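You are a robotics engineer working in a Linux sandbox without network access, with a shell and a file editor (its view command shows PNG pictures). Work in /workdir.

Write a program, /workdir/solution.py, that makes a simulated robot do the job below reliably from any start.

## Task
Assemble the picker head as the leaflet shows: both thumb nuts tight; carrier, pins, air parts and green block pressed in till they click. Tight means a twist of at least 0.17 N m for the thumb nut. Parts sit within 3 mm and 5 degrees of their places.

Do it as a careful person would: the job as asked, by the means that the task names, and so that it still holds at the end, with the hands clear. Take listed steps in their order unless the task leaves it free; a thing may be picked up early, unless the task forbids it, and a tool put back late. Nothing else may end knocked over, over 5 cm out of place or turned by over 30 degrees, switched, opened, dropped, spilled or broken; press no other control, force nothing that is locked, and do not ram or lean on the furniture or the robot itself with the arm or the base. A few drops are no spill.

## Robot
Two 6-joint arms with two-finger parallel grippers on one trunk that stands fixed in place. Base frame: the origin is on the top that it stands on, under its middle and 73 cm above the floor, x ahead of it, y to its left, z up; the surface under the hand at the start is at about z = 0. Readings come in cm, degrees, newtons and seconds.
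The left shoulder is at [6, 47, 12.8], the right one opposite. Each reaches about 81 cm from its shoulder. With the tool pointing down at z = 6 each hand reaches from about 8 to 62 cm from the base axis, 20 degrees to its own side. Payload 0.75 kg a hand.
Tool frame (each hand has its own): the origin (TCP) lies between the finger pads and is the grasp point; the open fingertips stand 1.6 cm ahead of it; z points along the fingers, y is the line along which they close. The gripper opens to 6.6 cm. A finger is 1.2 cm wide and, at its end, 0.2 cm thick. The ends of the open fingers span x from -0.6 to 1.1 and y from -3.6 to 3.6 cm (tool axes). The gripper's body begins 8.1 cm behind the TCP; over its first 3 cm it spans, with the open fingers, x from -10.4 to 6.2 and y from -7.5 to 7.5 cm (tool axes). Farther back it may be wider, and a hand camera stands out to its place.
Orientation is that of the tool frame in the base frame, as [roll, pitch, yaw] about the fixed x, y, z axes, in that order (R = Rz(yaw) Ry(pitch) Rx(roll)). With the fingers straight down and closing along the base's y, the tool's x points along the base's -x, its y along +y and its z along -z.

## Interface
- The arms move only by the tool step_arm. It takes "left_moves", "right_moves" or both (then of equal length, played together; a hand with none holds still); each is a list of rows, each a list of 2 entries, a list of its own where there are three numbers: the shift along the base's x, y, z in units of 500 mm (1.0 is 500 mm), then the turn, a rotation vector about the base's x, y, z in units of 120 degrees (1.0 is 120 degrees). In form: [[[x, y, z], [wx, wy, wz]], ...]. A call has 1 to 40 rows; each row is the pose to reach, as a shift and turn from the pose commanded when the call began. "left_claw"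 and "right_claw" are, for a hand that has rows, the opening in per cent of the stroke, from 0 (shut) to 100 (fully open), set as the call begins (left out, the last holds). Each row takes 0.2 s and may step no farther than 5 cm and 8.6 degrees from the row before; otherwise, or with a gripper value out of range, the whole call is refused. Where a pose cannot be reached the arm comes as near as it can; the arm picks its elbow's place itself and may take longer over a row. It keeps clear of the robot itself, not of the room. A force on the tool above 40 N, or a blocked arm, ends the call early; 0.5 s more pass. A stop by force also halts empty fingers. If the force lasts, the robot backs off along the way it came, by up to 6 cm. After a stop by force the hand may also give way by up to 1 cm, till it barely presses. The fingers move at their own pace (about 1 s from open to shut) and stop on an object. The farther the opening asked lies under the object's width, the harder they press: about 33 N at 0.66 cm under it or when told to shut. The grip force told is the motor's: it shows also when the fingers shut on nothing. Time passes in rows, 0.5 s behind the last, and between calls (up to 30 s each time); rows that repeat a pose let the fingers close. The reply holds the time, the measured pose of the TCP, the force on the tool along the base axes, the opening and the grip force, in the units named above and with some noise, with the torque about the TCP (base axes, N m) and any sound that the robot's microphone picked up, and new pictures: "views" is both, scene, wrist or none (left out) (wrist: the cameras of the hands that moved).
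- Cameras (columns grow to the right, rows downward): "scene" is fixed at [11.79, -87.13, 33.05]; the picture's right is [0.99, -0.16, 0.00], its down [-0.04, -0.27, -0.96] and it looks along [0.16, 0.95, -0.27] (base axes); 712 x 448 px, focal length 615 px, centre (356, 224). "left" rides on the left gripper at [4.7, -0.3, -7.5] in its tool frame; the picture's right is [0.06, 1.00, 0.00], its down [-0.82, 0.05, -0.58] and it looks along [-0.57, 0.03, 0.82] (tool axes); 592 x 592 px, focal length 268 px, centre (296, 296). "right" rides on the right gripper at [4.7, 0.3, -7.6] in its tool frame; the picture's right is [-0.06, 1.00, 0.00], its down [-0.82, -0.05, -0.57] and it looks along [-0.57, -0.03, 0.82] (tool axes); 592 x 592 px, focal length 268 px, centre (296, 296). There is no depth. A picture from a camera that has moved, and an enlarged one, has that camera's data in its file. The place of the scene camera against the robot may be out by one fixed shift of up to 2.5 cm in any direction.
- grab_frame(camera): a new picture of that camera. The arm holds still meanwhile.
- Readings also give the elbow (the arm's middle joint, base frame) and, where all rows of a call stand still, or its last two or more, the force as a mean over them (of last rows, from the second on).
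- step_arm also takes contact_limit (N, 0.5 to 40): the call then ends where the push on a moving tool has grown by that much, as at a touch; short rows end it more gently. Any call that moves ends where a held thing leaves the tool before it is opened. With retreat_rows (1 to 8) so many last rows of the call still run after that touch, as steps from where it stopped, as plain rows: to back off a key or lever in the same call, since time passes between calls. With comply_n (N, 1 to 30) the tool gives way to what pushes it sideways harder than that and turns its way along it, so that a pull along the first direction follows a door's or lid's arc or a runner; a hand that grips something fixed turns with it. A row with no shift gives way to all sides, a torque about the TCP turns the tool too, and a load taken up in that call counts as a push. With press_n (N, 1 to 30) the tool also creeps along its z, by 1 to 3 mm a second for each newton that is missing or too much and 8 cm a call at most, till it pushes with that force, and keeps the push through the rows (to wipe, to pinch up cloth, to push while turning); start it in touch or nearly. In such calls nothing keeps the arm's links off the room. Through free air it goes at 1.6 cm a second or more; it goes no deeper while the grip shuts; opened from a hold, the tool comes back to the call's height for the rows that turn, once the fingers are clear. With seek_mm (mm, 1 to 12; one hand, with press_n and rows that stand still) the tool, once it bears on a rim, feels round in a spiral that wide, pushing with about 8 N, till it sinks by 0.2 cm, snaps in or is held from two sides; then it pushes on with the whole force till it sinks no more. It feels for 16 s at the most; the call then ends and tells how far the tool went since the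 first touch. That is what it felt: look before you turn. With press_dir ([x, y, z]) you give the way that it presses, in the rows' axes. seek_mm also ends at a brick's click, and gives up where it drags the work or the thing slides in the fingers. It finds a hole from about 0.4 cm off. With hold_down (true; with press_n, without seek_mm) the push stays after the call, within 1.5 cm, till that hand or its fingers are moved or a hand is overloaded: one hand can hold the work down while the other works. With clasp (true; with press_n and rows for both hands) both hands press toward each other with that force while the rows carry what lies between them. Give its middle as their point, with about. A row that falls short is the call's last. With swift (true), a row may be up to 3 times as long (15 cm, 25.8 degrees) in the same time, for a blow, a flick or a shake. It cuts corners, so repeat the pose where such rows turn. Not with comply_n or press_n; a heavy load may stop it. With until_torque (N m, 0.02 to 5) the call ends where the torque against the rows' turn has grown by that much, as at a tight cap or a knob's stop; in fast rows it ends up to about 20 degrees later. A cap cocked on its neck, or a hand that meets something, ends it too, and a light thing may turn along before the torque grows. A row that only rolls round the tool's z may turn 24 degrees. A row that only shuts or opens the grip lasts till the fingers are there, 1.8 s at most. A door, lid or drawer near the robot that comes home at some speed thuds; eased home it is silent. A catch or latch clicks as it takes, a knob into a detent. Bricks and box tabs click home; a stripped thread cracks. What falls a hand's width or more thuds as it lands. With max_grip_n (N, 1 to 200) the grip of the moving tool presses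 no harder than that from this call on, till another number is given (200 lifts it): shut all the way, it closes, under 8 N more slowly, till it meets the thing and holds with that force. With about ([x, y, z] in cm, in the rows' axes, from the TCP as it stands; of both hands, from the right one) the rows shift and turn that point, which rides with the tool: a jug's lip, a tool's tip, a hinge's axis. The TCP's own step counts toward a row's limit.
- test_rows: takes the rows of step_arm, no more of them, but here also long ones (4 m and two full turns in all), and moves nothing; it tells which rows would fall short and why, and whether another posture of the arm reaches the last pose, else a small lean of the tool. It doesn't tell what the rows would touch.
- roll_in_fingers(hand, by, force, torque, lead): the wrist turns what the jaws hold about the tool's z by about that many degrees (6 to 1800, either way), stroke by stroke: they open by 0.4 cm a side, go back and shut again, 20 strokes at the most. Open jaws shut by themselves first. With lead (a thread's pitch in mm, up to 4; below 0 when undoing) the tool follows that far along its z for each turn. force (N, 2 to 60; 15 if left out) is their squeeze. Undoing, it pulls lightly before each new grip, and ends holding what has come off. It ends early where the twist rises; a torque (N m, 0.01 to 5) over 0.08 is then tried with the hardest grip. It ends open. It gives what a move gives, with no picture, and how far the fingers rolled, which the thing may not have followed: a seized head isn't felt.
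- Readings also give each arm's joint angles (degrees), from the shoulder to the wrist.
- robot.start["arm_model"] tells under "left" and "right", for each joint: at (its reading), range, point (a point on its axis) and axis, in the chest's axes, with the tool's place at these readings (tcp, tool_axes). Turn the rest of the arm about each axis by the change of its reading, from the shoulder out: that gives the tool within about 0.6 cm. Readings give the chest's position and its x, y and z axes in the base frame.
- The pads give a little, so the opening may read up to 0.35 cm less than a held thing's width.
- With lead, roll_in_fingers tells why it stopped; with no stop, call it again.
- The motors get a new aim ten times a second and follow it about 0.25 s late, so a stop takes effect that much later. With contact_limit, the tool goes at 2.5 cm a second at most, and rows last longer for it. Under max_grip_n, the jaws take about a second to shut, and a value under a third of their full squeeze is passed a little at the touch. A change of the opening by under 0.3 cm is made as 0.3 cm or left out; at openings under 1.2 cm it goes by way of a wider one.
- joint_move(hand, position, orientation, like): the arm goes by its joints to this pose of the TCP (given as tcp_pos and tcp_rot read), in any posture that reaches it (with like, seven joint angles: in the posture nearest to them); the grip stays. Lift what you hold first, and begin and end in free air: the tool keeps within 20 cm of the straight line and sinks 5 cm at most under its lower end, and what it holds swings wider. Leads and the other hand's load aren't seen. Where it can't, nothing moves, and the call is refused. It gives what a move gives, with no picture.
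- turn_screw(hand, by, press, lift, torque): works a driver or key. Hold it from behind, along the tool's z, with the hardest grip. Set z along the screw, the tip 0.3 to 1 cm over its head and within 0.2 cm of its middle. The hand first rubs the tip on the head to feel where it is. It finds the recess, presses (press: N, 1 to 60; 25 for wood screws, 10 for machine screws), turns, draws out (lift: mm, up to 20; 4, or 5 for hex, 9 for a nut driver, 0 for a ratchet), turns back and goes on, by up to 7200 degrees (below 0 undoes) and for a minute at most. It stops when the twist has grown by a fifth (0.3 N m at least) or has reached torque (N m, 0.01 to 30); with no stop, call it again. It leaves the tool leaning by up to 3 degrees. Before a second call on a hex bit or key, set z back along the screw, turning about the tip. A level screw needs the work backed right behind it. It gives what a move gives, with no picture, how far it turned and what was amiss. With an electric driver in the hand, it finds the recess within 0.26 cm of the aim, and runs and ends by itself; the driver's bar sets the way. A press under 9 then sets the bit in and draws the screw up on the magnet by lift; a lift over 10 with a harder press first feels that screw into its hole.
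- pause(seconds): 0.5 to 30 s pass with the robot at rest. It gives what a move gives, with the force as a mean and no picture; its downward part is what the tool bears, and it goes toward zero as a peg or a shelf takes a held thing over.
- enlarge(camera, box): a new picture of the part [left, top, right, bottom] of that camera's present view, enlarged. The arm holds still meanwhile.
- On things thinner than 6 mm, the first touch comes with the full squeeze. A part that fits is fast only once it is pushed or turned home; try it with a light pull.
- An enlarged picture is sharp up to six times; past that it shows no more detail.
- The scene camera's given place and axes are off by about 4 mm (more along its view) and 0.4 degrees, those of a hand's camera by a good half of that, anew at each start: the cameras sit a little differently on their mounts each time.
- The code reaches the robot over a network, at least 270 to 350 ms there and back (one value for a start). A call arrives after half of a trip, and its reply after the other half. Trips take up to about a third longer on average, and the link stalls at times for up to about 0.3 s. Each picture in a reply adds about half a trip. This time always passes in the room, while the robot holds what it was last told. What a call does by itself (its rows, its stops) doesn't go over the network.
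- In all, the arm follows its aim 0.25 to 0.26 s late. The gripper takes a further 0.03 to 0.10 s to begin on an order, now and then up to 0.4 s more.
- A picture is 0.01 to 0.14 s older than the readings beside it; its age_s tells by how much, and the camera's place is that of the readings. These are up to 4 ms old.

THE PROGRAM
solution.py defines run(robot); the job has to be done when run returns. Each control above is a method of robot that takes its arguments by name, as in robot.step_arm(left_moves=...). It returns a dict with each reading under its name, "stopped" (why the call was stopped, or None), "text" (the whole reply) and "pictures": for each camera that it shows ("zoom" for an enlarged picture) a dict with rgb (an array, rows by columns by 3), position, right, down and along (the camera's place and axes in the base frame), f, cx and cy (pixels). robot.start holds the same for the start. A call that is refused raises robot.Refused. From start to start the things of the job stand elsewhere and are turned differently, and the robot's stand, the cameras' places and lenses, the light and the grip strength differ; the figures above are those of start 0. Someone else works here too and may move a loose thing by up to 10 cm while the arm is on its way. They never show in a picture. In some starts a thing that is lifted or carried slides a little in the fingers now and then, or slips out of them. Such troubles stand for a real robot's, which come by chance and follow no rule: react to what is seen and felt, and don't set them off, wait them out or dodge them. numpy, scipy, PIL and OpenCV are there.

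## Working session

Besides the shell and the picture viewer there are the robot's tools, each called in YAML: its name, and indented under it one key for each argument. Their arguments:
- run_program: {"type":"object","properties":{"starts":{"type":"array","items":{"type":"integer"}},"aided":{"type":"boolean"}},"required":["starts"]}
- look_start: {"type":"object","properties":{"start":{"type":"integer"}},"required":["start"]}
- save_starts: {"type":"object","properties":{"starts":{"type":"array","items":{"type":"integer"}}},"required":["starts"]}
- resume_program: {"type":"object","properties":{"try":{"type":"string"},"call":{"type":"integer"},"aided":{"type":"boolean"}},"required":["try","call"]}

Start 0 reads:
clock: 0.0
left_tcp_pos: [34.22, 9.25, 22.34]
left_tcp_rot: [179.4, -0.5, 180.0]
left_wrist_force: [0.3, -0.6, 0.0]
left_wrist_torque: [0.04, 0.03, 0.01]
left_opening: 6.59
left_gripper_force: 0.0
left_joint angles: [53.2, 24.3, 0.0, 56.9, 0.0, 99.6, 53.1]
left_elbow: [16.6, 32.81, 37.71]
right_tcp_pos: [30.31, -18.38, 25.48]
right_tcp_rot: [-179.6, -0.2, 180.0]
right_wrist_force: [0.0, 0.6, 0.0]
right_wrist_torque: [-0.02, 0.03, 0.0]
right_opening: 6.59
right_gripper_force: 0.1
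right_joint angles: [49.7, 3.7, 0.0, 80.4, -0.1, 96.4, 49.7]
right_elbow: [11.11, -41.01, 42.41]
chest position: [-0.0, -0.0, 12.8]
chest axes: [[1.0, 0.0004, 0.0], [-0.0004, 1.0, 0.0], [0.0, 0.0, 1.0]]
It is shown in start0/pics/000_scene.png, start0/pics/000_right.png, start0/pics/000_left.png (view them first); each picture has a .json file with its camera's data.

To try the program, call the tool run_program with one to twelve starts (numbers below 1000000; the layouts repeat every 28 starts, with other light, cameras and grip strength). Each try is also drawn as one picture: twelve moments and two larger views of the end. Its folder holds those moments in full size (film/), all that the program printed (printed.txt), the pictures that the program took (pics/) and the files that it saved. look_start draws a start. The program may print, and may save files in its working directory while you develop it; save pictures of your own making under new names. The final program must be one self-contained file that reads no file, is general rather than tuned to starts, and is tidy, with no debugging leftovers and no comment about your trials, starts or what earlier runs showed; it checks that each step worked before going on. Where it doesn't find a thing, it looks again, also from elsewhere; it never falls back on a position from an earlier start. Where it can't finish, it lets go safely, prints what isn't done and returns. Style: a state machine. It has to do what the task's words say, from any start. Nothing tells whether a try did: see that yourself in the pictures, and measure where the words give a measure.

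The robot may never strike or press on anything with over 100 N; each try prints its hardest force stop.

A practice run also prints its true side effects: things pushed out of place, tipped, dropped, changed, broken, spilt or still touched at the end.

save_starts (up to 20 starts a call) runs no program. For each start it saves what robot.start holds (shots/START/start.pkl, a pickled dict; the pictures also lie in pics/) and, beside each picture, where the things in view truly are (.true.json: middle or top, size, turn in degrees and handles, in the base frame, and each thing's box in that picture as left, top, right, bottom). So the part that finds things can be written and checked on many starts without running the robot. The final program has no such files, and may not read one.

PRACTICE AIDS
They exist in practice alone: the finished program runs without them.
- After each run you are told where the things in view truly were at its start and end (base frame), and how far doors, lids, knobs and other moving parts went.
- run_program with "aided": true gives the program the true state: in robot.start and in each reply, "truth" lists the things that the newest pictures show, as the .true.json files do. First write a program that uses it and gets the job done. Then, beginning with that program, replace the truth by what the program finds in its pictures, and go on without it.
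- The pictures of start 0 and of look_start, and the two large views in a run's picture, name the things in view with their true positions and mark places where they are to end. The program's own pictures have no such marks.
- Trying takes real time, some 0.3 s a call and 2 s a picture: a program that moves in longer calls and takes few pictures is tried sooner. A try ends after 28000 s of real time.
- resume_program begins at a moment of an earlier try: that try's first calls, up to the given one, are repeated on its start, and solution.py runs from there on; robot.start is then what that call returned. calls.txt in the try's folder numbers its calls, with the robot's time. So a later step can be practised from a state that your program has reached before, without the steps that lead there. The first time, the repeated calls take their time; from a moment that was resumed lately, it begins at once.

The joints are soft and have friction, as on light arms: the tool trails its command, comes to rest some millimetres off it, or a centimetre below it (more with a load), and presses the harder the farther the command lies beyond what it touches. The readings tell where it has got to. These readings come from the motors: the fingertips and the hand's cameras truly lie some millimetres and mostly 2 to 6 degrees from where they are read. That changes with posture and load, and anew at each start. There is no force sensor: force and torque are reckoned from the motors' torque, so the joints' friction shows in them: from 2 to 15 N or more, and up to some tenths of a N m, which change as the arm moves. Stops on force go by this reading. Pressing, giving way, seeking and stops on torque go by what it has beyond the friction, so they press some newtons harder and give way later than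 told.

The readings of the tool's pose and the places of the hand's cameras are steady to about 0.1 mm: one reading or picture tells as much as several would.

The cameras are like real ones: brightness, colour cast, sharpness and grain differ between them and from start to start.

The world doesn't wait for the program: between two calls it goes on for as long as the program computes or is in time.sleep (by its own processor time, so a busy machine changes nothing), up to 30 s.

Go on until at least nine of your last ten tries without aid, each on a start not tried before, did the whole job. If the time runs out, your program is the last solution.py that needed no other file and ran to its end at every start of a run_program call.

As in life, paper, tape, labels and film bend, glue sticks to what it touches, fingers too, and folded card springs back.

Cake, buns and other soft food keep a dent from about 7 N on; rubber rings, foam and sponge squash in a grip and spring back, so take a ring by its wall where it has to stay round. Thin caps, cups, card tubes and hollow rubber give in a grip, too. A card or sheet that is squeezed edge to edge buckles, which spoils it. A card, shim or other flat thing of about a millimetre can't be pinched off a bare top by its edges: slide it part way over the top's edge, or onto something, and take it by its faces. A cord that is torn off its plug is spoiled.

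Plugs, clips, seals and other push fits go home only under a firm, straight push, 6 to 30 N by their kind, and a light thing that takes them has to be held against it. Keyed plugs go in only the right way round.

```bash
cd /workdir; ls -laR . | head -50; cat start0/pics/*.json; nproc; free -g; python3 -V; pip list 2>/dev/null
```

```text
.:
total 16
drwxr-xr-x  4 agent agent 4096 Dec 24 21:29 .
drwxr-xr-x 22 root  root  4096 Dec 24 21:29 ..
drwxr-xr-x  2 agent agent 4096 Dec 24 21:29 pics
drwxr-xr-x  3 agent agent 4096 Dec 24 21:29 start0

./pics:
total 8
drwxr-xr-x 2 agent agent 4096 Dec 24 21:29 .
drwxr-xr-x 4 agent agent 4096 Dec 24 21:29 ..

./start0:
total 12
drwxr-xr-x 3 agent agent 4096 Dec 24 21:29 .
drwxr-xr-x 4 agent agent 4096 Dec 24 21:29 ..
drwxr-xr-x 2 agent agent 4096 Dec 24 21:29 pics

./start0/pics:
total 1348
drwxr-xr-x 2 agent agent   4096 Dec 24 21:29 .
drwxr-xr-x 3 agent agent   4096 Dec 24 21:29 ..
-rw-r--r-- 1 agent agent    193 Jan  1  1970 000_left.json
-rw-r--r-- 1 agent agent 465133 Jan  1  1970 000_left.png
-rw-r--r-- 1 agent agent    197 Jan  1  1970 000_right.json
-rw-r--r-- 1 agent agent 416176 Jan  1  1970 000_right.png
-rw-r--r-- 1 agent agent    194 Jan  1  1970 000_scene.json
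-rw-r--r-- 1 agent agent 474344 Jan  1  1970 000_scene.png
{"position": [29.45, 8.97, 29.94], "right": [-0.0599, 0.9982, 0.0121], "down": [0.8212, 0.0425, 0.5689], "along": [0.5674, 0.044, -0.8222], "f": 267.5, "cx": 296.0, "cy": 296.0, "age_s": 0.041}{"position": [25.63, -18.09, 33.13], "right": [0.0586, 0.9982, -0.0068], "down": [0.819, -0.0442, 0.5721], "along": [0.5707, -0.0391, -0.8202], "f": 267.5, "cx": 296.0, "cy": 296.0, "age_s": 0.034}{"position": [11.79, -87.13, 33.05], "right": [0.9863, -0.1649, 0.0], "down": [-0.045, -0.2694, -0.962], "along": [0.1586, 0.9488, -0.2731], "f": 615.4, "cx": 356.0, "cy": 224.0, "age_s": 0.038}2
               total        used        free      shared  buff/cache   available
Mem:               3           0           3           0           0           3
Swap:              0           0           0
Python 3.13.15
```

View /workdir/start0/pics/000_scene.png

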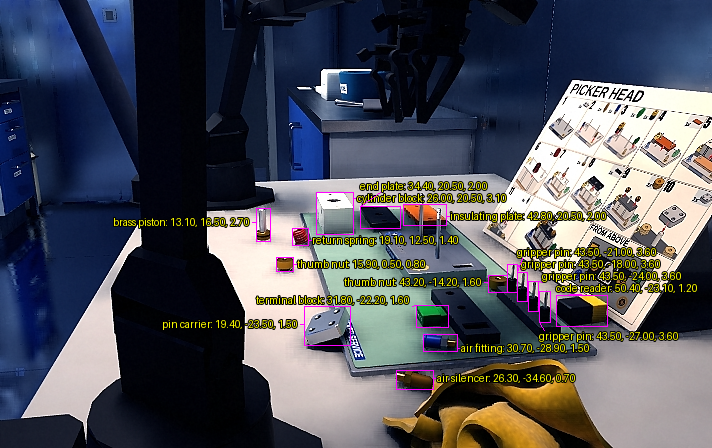

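View /workdir/start0/pics/000_right.png

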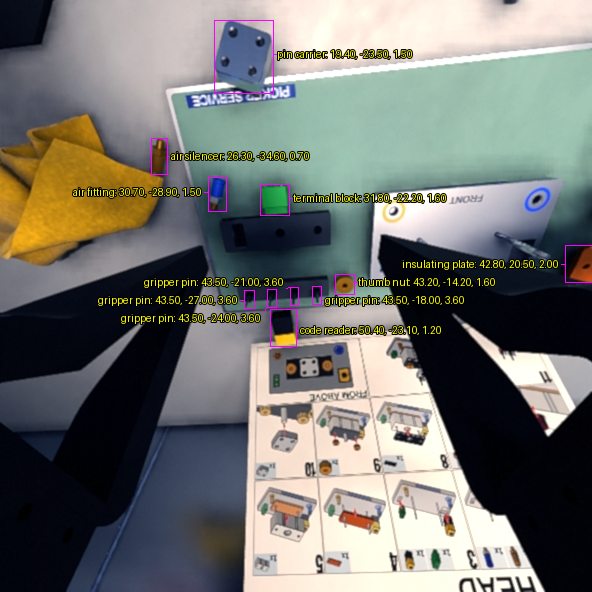

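View /workdir/start0/pics/000_left.png

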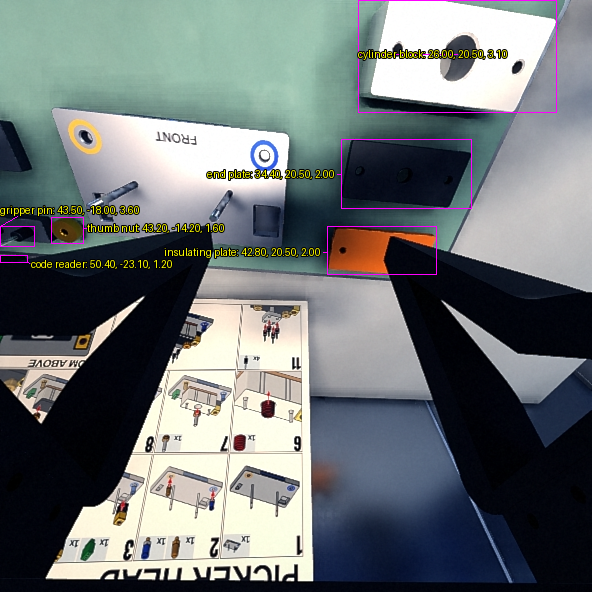

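save_starts:
  starts: [0,1,2,3,4,5,6,7,8,9,10,11,12,13]

```text
shots/0: start.pkl, pics/000_scene.true.json, pics/000_right.true.json, pics/000_left.true.json
shots/1: start.pkl, pics/000_scene.true.json, pics/000_right.true.json, pics/000_left.true.json
shots/2: start.pkl, pics/000_scene.true.json, pics/000_right.true.json, pics/000_left.true.json
shots/3: start.pkl, pics/000_scene.true.json, pics/000_right.true.json, pics/000_left.true.json
shots/4: start.pkl, pics/000_scene.true.json, pics/000_right.true.json, pics/000_left.true.json
shots/5: start.pkl, pics/000_scene.true.json, pics/000_right.true.json, pics/000_left.true.json
shots/6: start.pkl, pics/000_scene.true.json, pics/000_right.true.json, pics/000_left.true.json
shots/7: start.pkl, pics/000_scene.true.json, pics/000_right.true.json, pics/000_left.true.json
shots/8: start.pkl, pics/000_scene.true.json, pics/000_right.true.json, pics/000_left.true.json
shots/9: start.pkl, pics/000_scene.true.json, pics/000_right.true.json, pics/000_left.true.json
shots/10: start.pkl, pics/000_scene.true.json, pics/000_right.true.json, pics/000_left.true.json
shots/11: start.pkl, pics/000_scene.true.json, pics/000_right.true.json, pics/000_left.true.json
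shots/12: start.pkl, pics/000_scene.true.json, pics/000_right.true.json, pics/000_left.true.json
shots/13: start.pkl, pics/000_scene.true.json, pics/000_right.true.json, pics/000_left.true.json
```

```bash
cd /workdir; cat > solution.py <<'E'
import pickle
def run(robot):
    s=robot.start
    for k,v in s.items():
        if k!='pictures': print(k, v)
    print([m for m in dir(robot) if not m.startswith('_')])
    for box in ([480,70,712,340],[540,75,660,170],[620,90,712,200],[510,140,640,240],[600,160,712,260],[480,200,600,300],[570,220,700,335],[380,190,500,290]):
        r=robot.enlarge(camera='scene',box=box)
        print({k:v for k,v in r.items() if k!='pictures'})
    for box in ([240,330,420,470],[240,450,420,592],[370,450,520,592]):
        r=robot.enlarge(camera='right',box=box)
    for box in ([130,290,320,450],[130,430,320,592]):
        r=robot.enlarge(camera='left',box=box)
E
python3 -c "import numpy,scipy,cv2,PIL;print(numpy.__version__,scipy.__version__,cv2.__version__,PIL.__version__)"; python3 -c "
import pkgutil;print([m.name for m in pkgutil.iter_modules() if 'site-packages' in str(m.module_finder)])"; which gcc g++ cc
```

```text
2.3.5 1.16.1 4.12.0 12.3.0
['OpenGL', 'PIL', 'absl', 'etils', 'fsspec', 'glfw', 'importlib_resources', 'mujoco', 'numpy', 'scipy', 'typing_extensions', 'zipp']which: no gcc in (/usr/local/sbin:/usr/local/bin:/usr/sbin:/usr/bin:/sbin:/bin)
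which: no g++ in (/usr/local/sbin:/usr/local/bin:/usr/sbin:/usr/bin:/sbin:/bin)
which: no cc in (/usr/local/sbin:/usr/local/bin:/usr/sbin:/usr/bin:/sbin:/bin)
```

run_program:
  starts: [0]
  aided: true

```text
start 0: the program ran to its end; ended at 7 s after 13 calls; force stops 0; side effects: none; picture: runs/002_start0/film.png
truly, at the start (base frame, cm): insulating plate middle [42.8, 20.5, 2.0], turned -90.0 degrees; cylinder block middle [26.0, 20.5, 3.1], turned -90.0 degrees; return spring middle [19.1, 12.5, 1.4], turned 94.0 degrees; brass piston middle [13.1, 16.5, 2.7], turned 37.0 degrees; end plate middle [34.4, 20.5, 2.0], turned -90.0 degrees; code reader middle [50.4, -23.1, 1.2], turned -169.0 degrees; thumb nut middle [15.9, 0.5, 0.8], turned 173.0 degrees; thumb nut middle [43.2, -14.2, 1.6], turned -136.0 degrees; pin carrier middle [19.4, -23.5, 1.5], turned -24.0 degrees; gripper pin middle [43.5, -18.0, 3.6], turned -90.0 degrees; gripper pin middle [43.5, -21.0, 3.6], turned -90.0 degrees; gripper pin middle [43.5, -24.0, 3.6], turned -90.0 degrees; gripper pin middle [43.5, -27.0, 3.6], turned -90.0 degrees; air fitting middle [30.7, -28.9, 1.5], turned -115.0 degrees; air silencer middle [26.3, -34.6, 0.7], turned -118.0 degrees; terminal block middle [31.8, -22.2, 1.6], turned 1.0 degrees
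truly, at the end (base frame, cm): insulating plate middle [42.8, 20.5, 2.0], turned -90.0 degrees; cylinder block middle [26.0, 20.5, 3.1], turned -90.0 degrees; return spring middle [19.1, 12.5, 1.4], turned 94.0 degrees; brass piston middle [13.1, 16.5, 2.7], turned 37.0 degrees; end plate middle [34.4, 20.5, 2.0], turned -90.0 degrees; code reader middle [50.4, -23.1, 1.2], turned -169.0 degrees; thumb nut middle [15.9, 0.5, 0.8], turned 173.0 degrees; thumb nut middle [43.2, -14.2, 1.6], turned -136.0 degrees; pin carrier middle [19.4, -23.5, 1.5], turned -24.0 degrees; gripper pin middle [43.5, -18.0, 3.6], turned -90.0 degrees; gripper pin middle [43.5, -21.0, 3.6], turned -90.0 degrees; gripper pin middle [43.5, -24.0, 3.6], turned -90.0 degrees; gripper pin middle [43.5, -27.0, 3.6], turned -90.0 degrees; air fitting middle [30.7, -28.9, 1.5], turned -115.0 degrees; air silencer middle [26.3, -34.6, 0.7], turned -118.0 degrees; terminal block middle [31.8, -22.2, 1.6], turned 1.0 degrees
ncer', 'centre': [26.3, -34.6, 0.7], 'size': [1.6, 1.4, 3.6], 'yaw': -118.0, 'tilt': 92, 'foot_top_z': [-0.1, 1.5]}, {'name': 'terminal block', 'centre': [31.8, -22.2, 1.6], 'size': [1.5, 3.0, 3.1], 'yaw': 1.0, 'tilt': 90, 'foot_top_z': [0.8, 2.3]}]}
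{'stopped': None, 'text': '4.48 times; it has an f, cx and cy of its own', '4.48 times; it has an f, cx and cy of its own': '', 'truth': [{'name': 'insulating plate', 'centre': [42.8, 20.5, 2.0], 'size': [11.6, 5.2, 0.8], 'yaw': -90.0, 'tilt': 0, 'foot_top_z': [1.6, 2.4]}, {'name': 'cylinder block', 'centre': [26.0, 20.5, 3.1], 'size': [11.6, 5.2, 4.6], 'yaw': -90.0, 'tilt': 0, 'foot_top_z': [0.8, 5.4]}, {'name': 'return spring', 'centre': [19.1, 12.5, 1.4], 'size': [2.3, 2.3, 2.2], 'yaw': 94.0, 'tilt': 18, 'foot_top_z': [-0.1, 2.9]}, {'name': 'brass piston', 'centre': [13.1, 16.5, 2.7], 'size': [2.4, 2.4, 5.4], 'yaw': 37.0, 'tilt': 0, 'foot_top_z': [0.0, 5.4]}, {'name': 'end plate', 'centre': [34.4, 20.5, 2.0], 'size': [11.6, 5.2, 0.8], 'yaw': -90.0, 'tilt': 0, 'foot_top_z': [1.6, 2.4]}, {'name': 'code reader', 'centre': [50.4, -23.1, 1.2], 'size': [2.4, 3.0, 5.2], 'yaw': -169.0, 'tilt': 90, 'foot_top_z': [0.0, 2.4]}, {'name': 'thumb nut', 'centre': [15.9, 0.5, 0.8], 'size': [2.5, 2.5, 1.6], 'yaw': 173.0, 'tilt': 0, 'foot_top_z': [0.0, 1.6]}, {'name': 'thumb nut', 'centre': [43.2, -14.2, 1.6], 'size': [2.5, 2.5, 1.6], 'yaw': -136.0, 'tilt': 0, 'foot_top_z': [0.8, 2.4]}, {'name': 'pin carrier', 'centre': [19.4, -23.5, 1.5], 'size': [4.4, 4.4, 2.3], 'yaw': -24.0, 'tilt': 24, 'foot_top_z': [-0.7, 3.7]}, {'name': 'gripper pin', 'centre': [43.5, -18.0, 3.6], 'size': [1.1, 1.1, 4.5], 'yaw': -90.0, 'tilt': 0, 'foot_top_z': [1.3, 5.8]}, {'name': 'gripper pin', 'centre': [43.5, -21.0, 3.6], 'size': [1.1, 1.1, 4.5], 'yaw': -90.0, 'tilt': 0, 'foot_top_z': [1.3, 5.8]}, {'name': 'gripper pin', 'centre': [43.5, -24.0, 3.6], 'size': [1.1, 1.1, 4.5], 'yaw': -90.0, 'tilt': 0, 'foot_top_z': [1.3, 5.8]}, {'name': 'gripper pin', 'centre': [43.5, -27.0, 3.6], 'size': [1.1, 1.1, 4.5], 'yaw':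 -90.0, 'tilt': 0, 'foot_top_z': [1.3, 5.8]}, {'name': 'air fitting', 'centre': [30.7, -28.9, 1.5], 'size': [1.6, 1.4, 3.5], 'yaw': -115.0, 'tilt': 90, 'foot_top_z': [0.8, 2.2]}, {'name': 'air silencer', 'centre': [26.3, -34.6, 0.7], 'size': [1.6, 1.4, 3.6], 'yaw': -118.0, 'tilt': 92, 'foot_top_z': [-0.1, 1.5]}, {'name': 'terminal block', 'centre': [31.8, -22.2, 1.6], 'size': [1.5, 3.0, 3.1], 'yaw': 1.0, 'tilt': 90, 'foot_top_z': [0.8, 2.3]}]}
```

```bash
cd /workdir; ls -R runs | head -80; head -c 5000 runs/002_start0/printed.txt; cat runs/002_start0/calls.txt; cat shots/0/pics/000_right.true.json
```

```text
runs:
002_start0

runs/002_start0:
calls.txt
film
film.png
pics
printed.txt
solution.py

runs/002_start0/film:
00_0s.png
01_0s.png
02_0s.png
03_5s.png
04_5s.png
05_5s.png
06_5s.png
07_5s.png
08_5s.png
09_7s.png
10_7s.png
11_7s.png

runs/002_start0/pics:
000_left.json
000_left.png
000_right.json
000_right.png
000_scene.json
000_scene.png
001_zoom.json
001_zoom.png
002_zoom.json
002_zoom.png
003_zoom.json
003_zoom.png
004_zoom.json
004_zoom.png
005_zoom.json
005_zoom.png
006_zoom.json
006_zoom.png
007_zoom.json
007_zoom.png
008_zoom.json
008_zoom.png
009_zoom.json
009_zoom.png
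010_zoom.json
010_zoom.png
011_zoom.json
011_zoom.png
013_zoom.json
013_zoom.png
014_zoom.json
014_zoom.png
stopped None
text clock: 0.0
left_tcp_pos: [34.22, 9.25, 22.34]
left_tcp_rot: [179.4, -0.5, 180.0]
left_wrist_force: [0.3, -0.6, 0.0]
left_wrist_torque: [0.04, 0.03, 0.01]
left_opening: 6.59
left_gripper_force: 0.0
left_joint angles: [53.2, 24.3, 0.0, 56.9, 0.0, 99.6, 53.1]
left_elbow: [16.6, 32.81, 37.71]
right_tcp_pos: [30.31, -18.38, 25.48]
right_tcp_rot: [-179.6, -0.2, 180.0]
right_wrist_force: [0.0, 0.6, 0.0]
right_wrist_torque: [-0.02, 0.03, 0.0]
right_opening: 6.59
right_gripper_force: 0.1
right_joint angles: [49.7, 3.7, 0.0, 80.4, -0.1, 96.4, 49.7]
right_elbow: [11.11, -41.01, 42.41]
chest position: [-0.0, -0.0, 12.8]
chest axes: [[1.0, 0.0004, 0.0], [-0.0004, 1.0, 0.0], [0.0, 0.0, 1.0]]
clock 0.0
left_tcp_pos [34.22, 9.25, 22.34]
left_tcp_rot [179.4, -0.5, 180.0]
left_wrist_force [0.3, -0.6, 0.0]
left_wrist_torque [0.04, 0.03, 0.01]
left_opening 6.59
left_gripper_force 0.0
left_joint angles [53.2, 24.3, 0.0, 56.9, 0.0, 99.6, 53.1]
left_elbow [16.6, 32.81, 37.71]
right_tcp_pos [30.31, -18.38, 25.48]
right_tcp_rot [-179.6, -0.2, 180.0]
right_wrist_force [0.0, 0.6, 0.0]
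right_wrist_torque [-0.02, 0.03, 0.0]
right_opening 6.59
right_gripper_force 0.1
right_joint angles [49.7, 3.7, 0.0, 80.4, -0.1, 96.4, 49.7]
right_elbow [11.11, -41.01, 42.41]
chest position [-0.0, -0.0, 12.8]
chest axes [[1.0, 0.0004, 0.0], [-0.0004, 1.0, 0.0], [0.0, 0.0, 1.0]]
truth [{'name': 'insulating plate', 'centre': [42.8, 20.5, 2.0], 'size': [11.6, 5.2, 0.8], 'yaw': -90.0, 'tilt': 0, 'foot_top_z': [1.6, 2.4]}, {'name': 'cylinder block', 'centre': [26.0, 20.5, 3.1], 'size': [11.6, 5.2, 4.6], 'yaw': -90.0, 'tilt': 0, 'foot_top_z': [0.8, 5.4]}, {'name': 'return spring', 'centre': [19.1, 12.5, 1.4], 'size': [2.3, 2.3, 2.2], 'yaw': 94.0, 'tilt': 18, 'foot_top_z': [-0.1, 2.9]}, {'name': 'brass piston', 'centre': [13.1, 16.5, 2.7], 'size': [2.4, 2.4, 5.4], 'yaw': 37.0, 'tilt': 0, 'foot_top_z': [0.0, 5.4]}, {'name': 'end plate', 'centre': [34.4, 20.5, 2.0], 'size': [11.6, 5.2, 0.8], 'yaw': -90.0, 'tilt': 0, 'foot_top_z': [1.6, 2.4]}, {'name': 'code reader', 'centre': [50.4, -23.1, 1.2], 'size': [2.4, 3.0, 5.2], 'yaw': -169.0, 'tilt': 90, 'foot_top_z': [0.0, 2.4]}, {'name': 'thumb nut', 'centre': [15.9, 0.5, 0.8], 'size': [2.5, 2.5, 1.6], 'yaw': 173.0, 'tilt': 0, 'foot_top_z': [0.0, 1.6]}, {'name': 'thumb nut', 'centre': [43.2, -14.2, 1.6], 'size': [2.5, 2.5, 1.6], 'yaw': -136.0, 'tilt': 0, 'foot_top_z': [0.8, 2.4]}, {'name': 'pin carrier', 'centre': [19.4, -23.5, 1.5], 'size': [4.4, 4.4, 2.3], 'yaw': -24.0, 'tilt': 24, 'foot_top_z': [-0.7, 3.7]}, {'name': 'gripper pin', 'centre': [43.5, -18.0, 3.6], 'size': [1.1, 1.1, 4.5], 'yaw': -90.0, 'tilt': 0, 'foot_top_z': [1.3, 5.8]}, {'name': 'gripper pin', 'centre': [43.5, -21.0, 3.6], 'size': [1.1, 1.1, 4.5], 'yaw': -90.0, 'tilt': 0, 'foot_top_z': [1.3, 5.8]}, {'name': 'gripper pin', 'centre': [43.5, -24.0, 3.6], 'size': [1.1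, 1.1, 4.5], 'yaw': -90.0, 'tilt': 0, 'foot_top_z': [1.3, 5.8]}, {'name': 'gripper pin', 'centre': [43.5, -27.0, 3.6], 'size': [1.1, 1.1, 4.5], 'yaw': -90.0, 'tilt': 0, 'foot_top_z': [1.3, 5.8]}, {'name': 'air fitting', 'centre': [30.7, -28.9, 1.5], 'size': [1.6, 1.4, 3.5], 'yaw': -115.0, 'tilt': 90, 'foot_top_z': [0.8, 2.2]}, {'name': 'air silencer', 'centre': [26.3, -34.6, 0.7], 'size': [1.6, 1.4, 3.6], 'yaw': -118.0, 'tilt': 92, 'foot_top_z': [-0.1, 1.5]}, {'name': 'terminal block', 'centre': [31.8, -22.2, 1.6], 'size': [1.5, 3.0, 3.1], 'yaw': 1.0, 'tilt': 90, 'foot_top_z': [0.8, 2.3]}]
arm_model {'left': {'at': [53.21, 24.27, 0.0, 56.9, 0.02, 99.65, 53.11], 'range': [[-175.0, 175.0], [-104.0, 70.0], [0.0, 0.0], [2.0, 178.0], [-175.0, 175.0], [-105.0, 126.0], [-175.0, 175.0]], 'point': [[6.0, 47.0, -4.8], [6.0, 47.0, 0.0], [6.0, 47.0, 0.0], [16.63, 32.78, 24.91], [28.47, 16.95, 27.98], [34.39, 9.04, 29.51], [34.3, 9.15, 19.04]], 'axis': [[0.0, 0.0, -1.0], [0.8009, 0.5988, 0.0], [0.0, 0.0, 0.0], [0.8009, 0.5988, 0.0], [-0.5917, 0.7914, -0.1536], [0.8009, 0.5988, -0.0003], [0.0087, -0.0112, 0.9999]], 'slides': [False, False, False, False, False, False, False], 'tcp': [34.22, 9.26, 9.54], 'tool_axes': [[-1.0, 0.0009, 0.0079], [0.001, 0.9999, 0.0112], [-0.0079, 0.0112, -0.9999]]}, 'right': {'at': [49.7, 3.66, 0.0, 80.42, -0.06, 96.41, 49.65], 'range': [[-175.0, 175.0], [-104.0, 70.0], [0.0, 0.0], [2.0, 178.0], [-175.0, 175.0], [-105.0, 126.0], [-175.0, 175.0]], 'point': [[6.0, -47.0, -4.8], [6.0, -47.0, 0.0], [6.0, -47.0, 0.0], [11.08, -41.01, 29.56], [23.95, -25.83, 31.63], [30.38, -18.25, 32.66], [30.33, -18.32, 22.18]], 'axis': [[0.0, 0.0, 1.0], [-0.7627, 0.6467, 0.0], [0.0, 0.0, 0.0], [-0.7627, 0.6467, 0.0], [0.6433, 0.7586, 0.1032], [-0.7626, 0.6468, -0.0011], [-0.0047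, -0.0072, -1.0]], 'slides': [False, False, False, False, False, False, False], 'tcp': [30.29, -18.39, 12.68], 'tool_axes': [[-1.0, 0.0, 0.0039], [0.0, 1.0, -0.0072], [-0.0039, -0.0072, -1.0]]}}
['Refused', 'start']
{'stopped': None, 'text': '1.66 times; it has an f, cx and cy of its own', '1.66 times; 1 0.2 s enlarge
2 0.7 s enlarge
3 1.2 s enlarge
4 1.7 s enlarge
5 2.2 s enlarge
6 2.7 s enlarge
7 3.2 s enlarge
8 3.8 s enlarge
9 4.3 s enlarge
10 4.8 s enlarge
11 5.3 s enlarge
12 5.8 s enlarge
13 6.3 s enlarge
{"time_s": 0.0, "things": [{"name": "insulating plate", "centre": [42.8, 20.5, 2.0], "size": [11.6, 5.2, 0.8], "yaw": -90.0, "tilt": 0, "foot_top_z": [1.6, 2.4], "box": [565, 245, 592, 282]}, {"name": "cylinder block", "centre": [26.0, 20.5, 3.1], "size": [11.6, 5.2, 4.6], "yaw": -90.0, "tilt": 0, "foot_top_z": [0.8, 5.4]}, {"name": "return spring", "centre": [19.1, 12.5, 1.4], "size": [2.3, 2.3, 2.2], "yaw": 94.0, "tilt": 18, "foot_top_z": [-0.1, 2.9]}, {"name": "brass piston", "centre": [13.1, 16.5, 2.7], "size": [2.4, 2.4, 5.4], "yaw": 37.0, "tilt": 0, "foot_top_z": [0.0, 5.4]}, {"name": "end plate", "centre": [34.4, 20.5, 2.0], "size": [11.6, 5.2, 0.8], "yaw": -90.0, "tilt": 0, "foot_top_z": [1.6, 2.4]}, {"name": "code reader", "centre": [50.4, -23.1, 1.2], "size": [2.4, 3.0, 5.2], "yaw": -169.0, "tilt": 90, "foot_top_z": [0.0, 2.4], "box": [270, 309, 296, 346]}, {"name": "thumb nut", "centre": [15.9, 0.5, 0.8], "size": [2.5, 2.5, 1.6], "yaw": 173.0, "tilt": 0, "foot_top_z": [0.0, 1.6]}, {"name": "thumb nut", "centre": [43.2, -14.2, 1.6], "size": [2.5, 2.5, 1.6], "yaw": -136.0, "tilt": 0, "foot_top_z": [0.8, 2.4], "box": [335, 274, 354, 294]}, {"name": "pin carrier", "centre": [19.4, -23.5, 1.5], "size": [4.4, 4.4, 2.3], "yaw": -24.0, "tilt": 24, "foot_top_z":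 [-0.7, 3.7], "box": [214, 20, 273, 93]}, {"name": "gripper pin", "centre": [43.5, -18.0, 3.6], "size": [1.1, 1.1, 4.5], "yaw": -90.0, "tilt": 0, "foot_top_z": [1.3, 5.8], "box": [312, 286, 321, 304]}, {"name": "gripper pin", "centre": [43.5, -21.0, 3.6], "size": [1.1, 1.1, 4.5], "yaw": -90.0, "tilt": 0, "foot_top_z": [1.3, 5.8], "box": [290, 287, 298, 305]}, {"name": "gripper pin", "centre": [43.5, -24.0, 3.6], "size": [1.1, 1.1, 4.5], "yaw": -90.0, "tilt": 0, "foot_top_z": [1.3, 5.8], "box": [267, 289, 276, 307]}, {"name": "gripper pin", "centre": [43.5, -27.0, 3.6], "size": [1.1, 1.1, 4.5], "yaw": -90.0, "tilt": 0, "foot_top_z": [1.3, 5.8], "box": [244, 290, 254, 308]}, {"name": "air fitting", "centre": [30.7, -28.9, 1.5], "size": [1.6, 1.4, 3.5], "yaw": -115.0, "tilt": 90, "foot_top_z": [0.8, 2.2], "box": [208, 177, 226, 211]}, {"name": "air silencer", "centre": [26.3, -34.6, 0.7], "size": [1.6, 1.4, 3.6], "yaw": -118.0, "tilt": 92, "foot_top_z": [-0.1, 1.5], "box": [151, 138, 167, 174]}, {"name": "terminal block", "centre": [31.8, -22.2, 1.6], "size": [1.5, 3.0, 3.1], "yaw": 1.0, "tilt": 90, "foot_top_z": [0.8, 2.3], "box": [260, 184, 289, 215]}]}
```

View /workdir/runs/002_start0/pics/001_zoom.png

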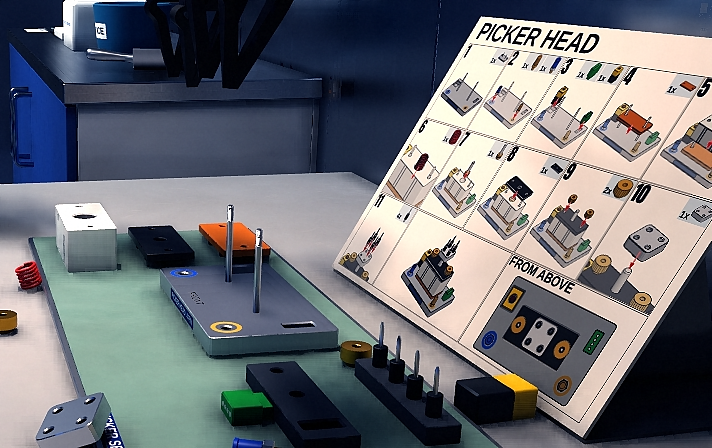

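View /workdir/runs/002_start0/pics/002_zoom.png

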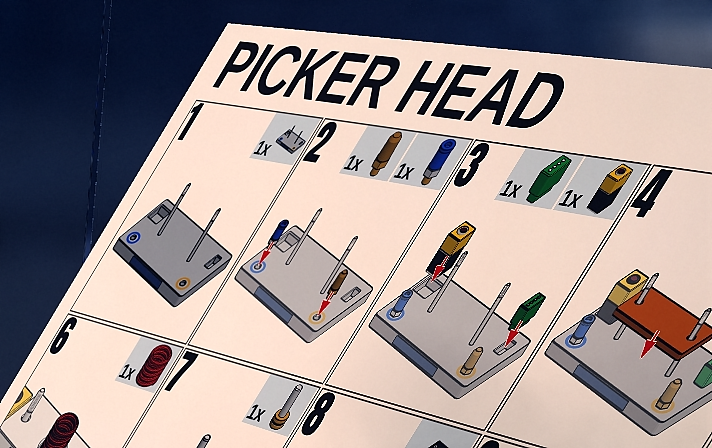

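View /workdir/runs/002_start0/pics/009_zoom.png

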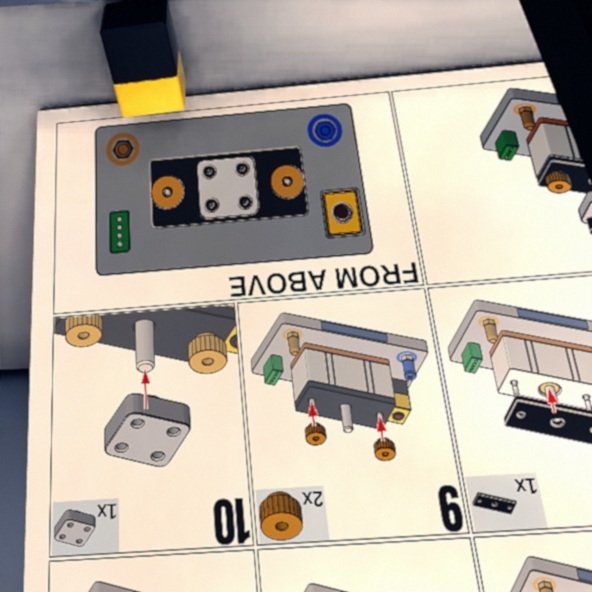

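View /workdir/runs/002_start0/film.png

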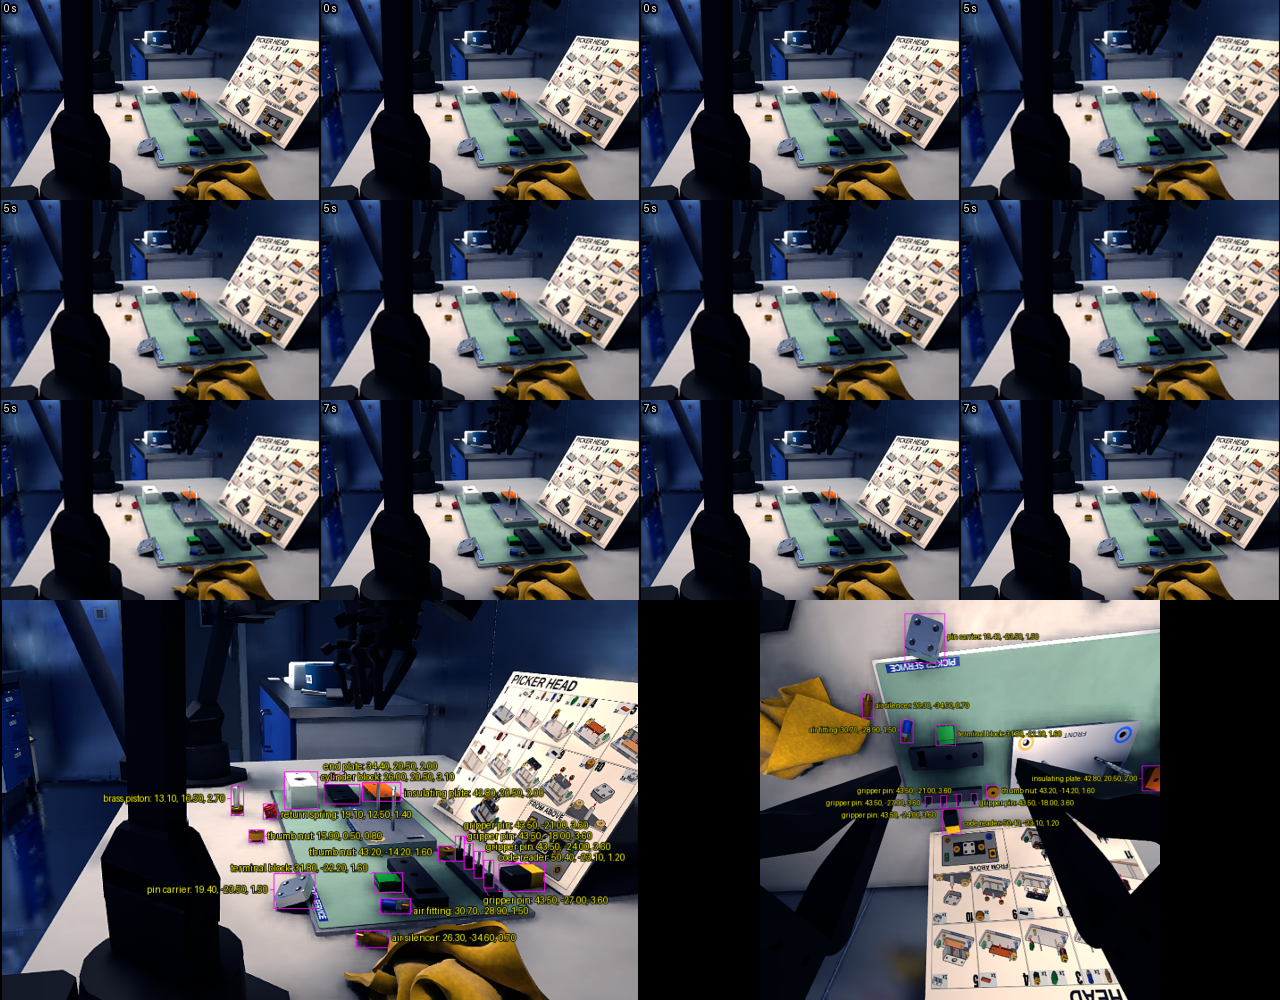

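save_starts:
  starts: [14,15,16,17]

```text
shots/14: start.pkl, pics/000_scene.true.json, pics/000_right.true.json, pics/000_left.true.json
shots/15: start.pkl, pics/000_scene.true.json, pics/000_right.true.json, pics/000_left.true.json
shots/16: start.pkl, pics/000_scene.true.json, pics/000_right.true.json, pics/000_left.true.json
shots/17: start.pkl, pics/000_scene.true.json, pics/000_right.true.json, pics/000_left.true.json
```

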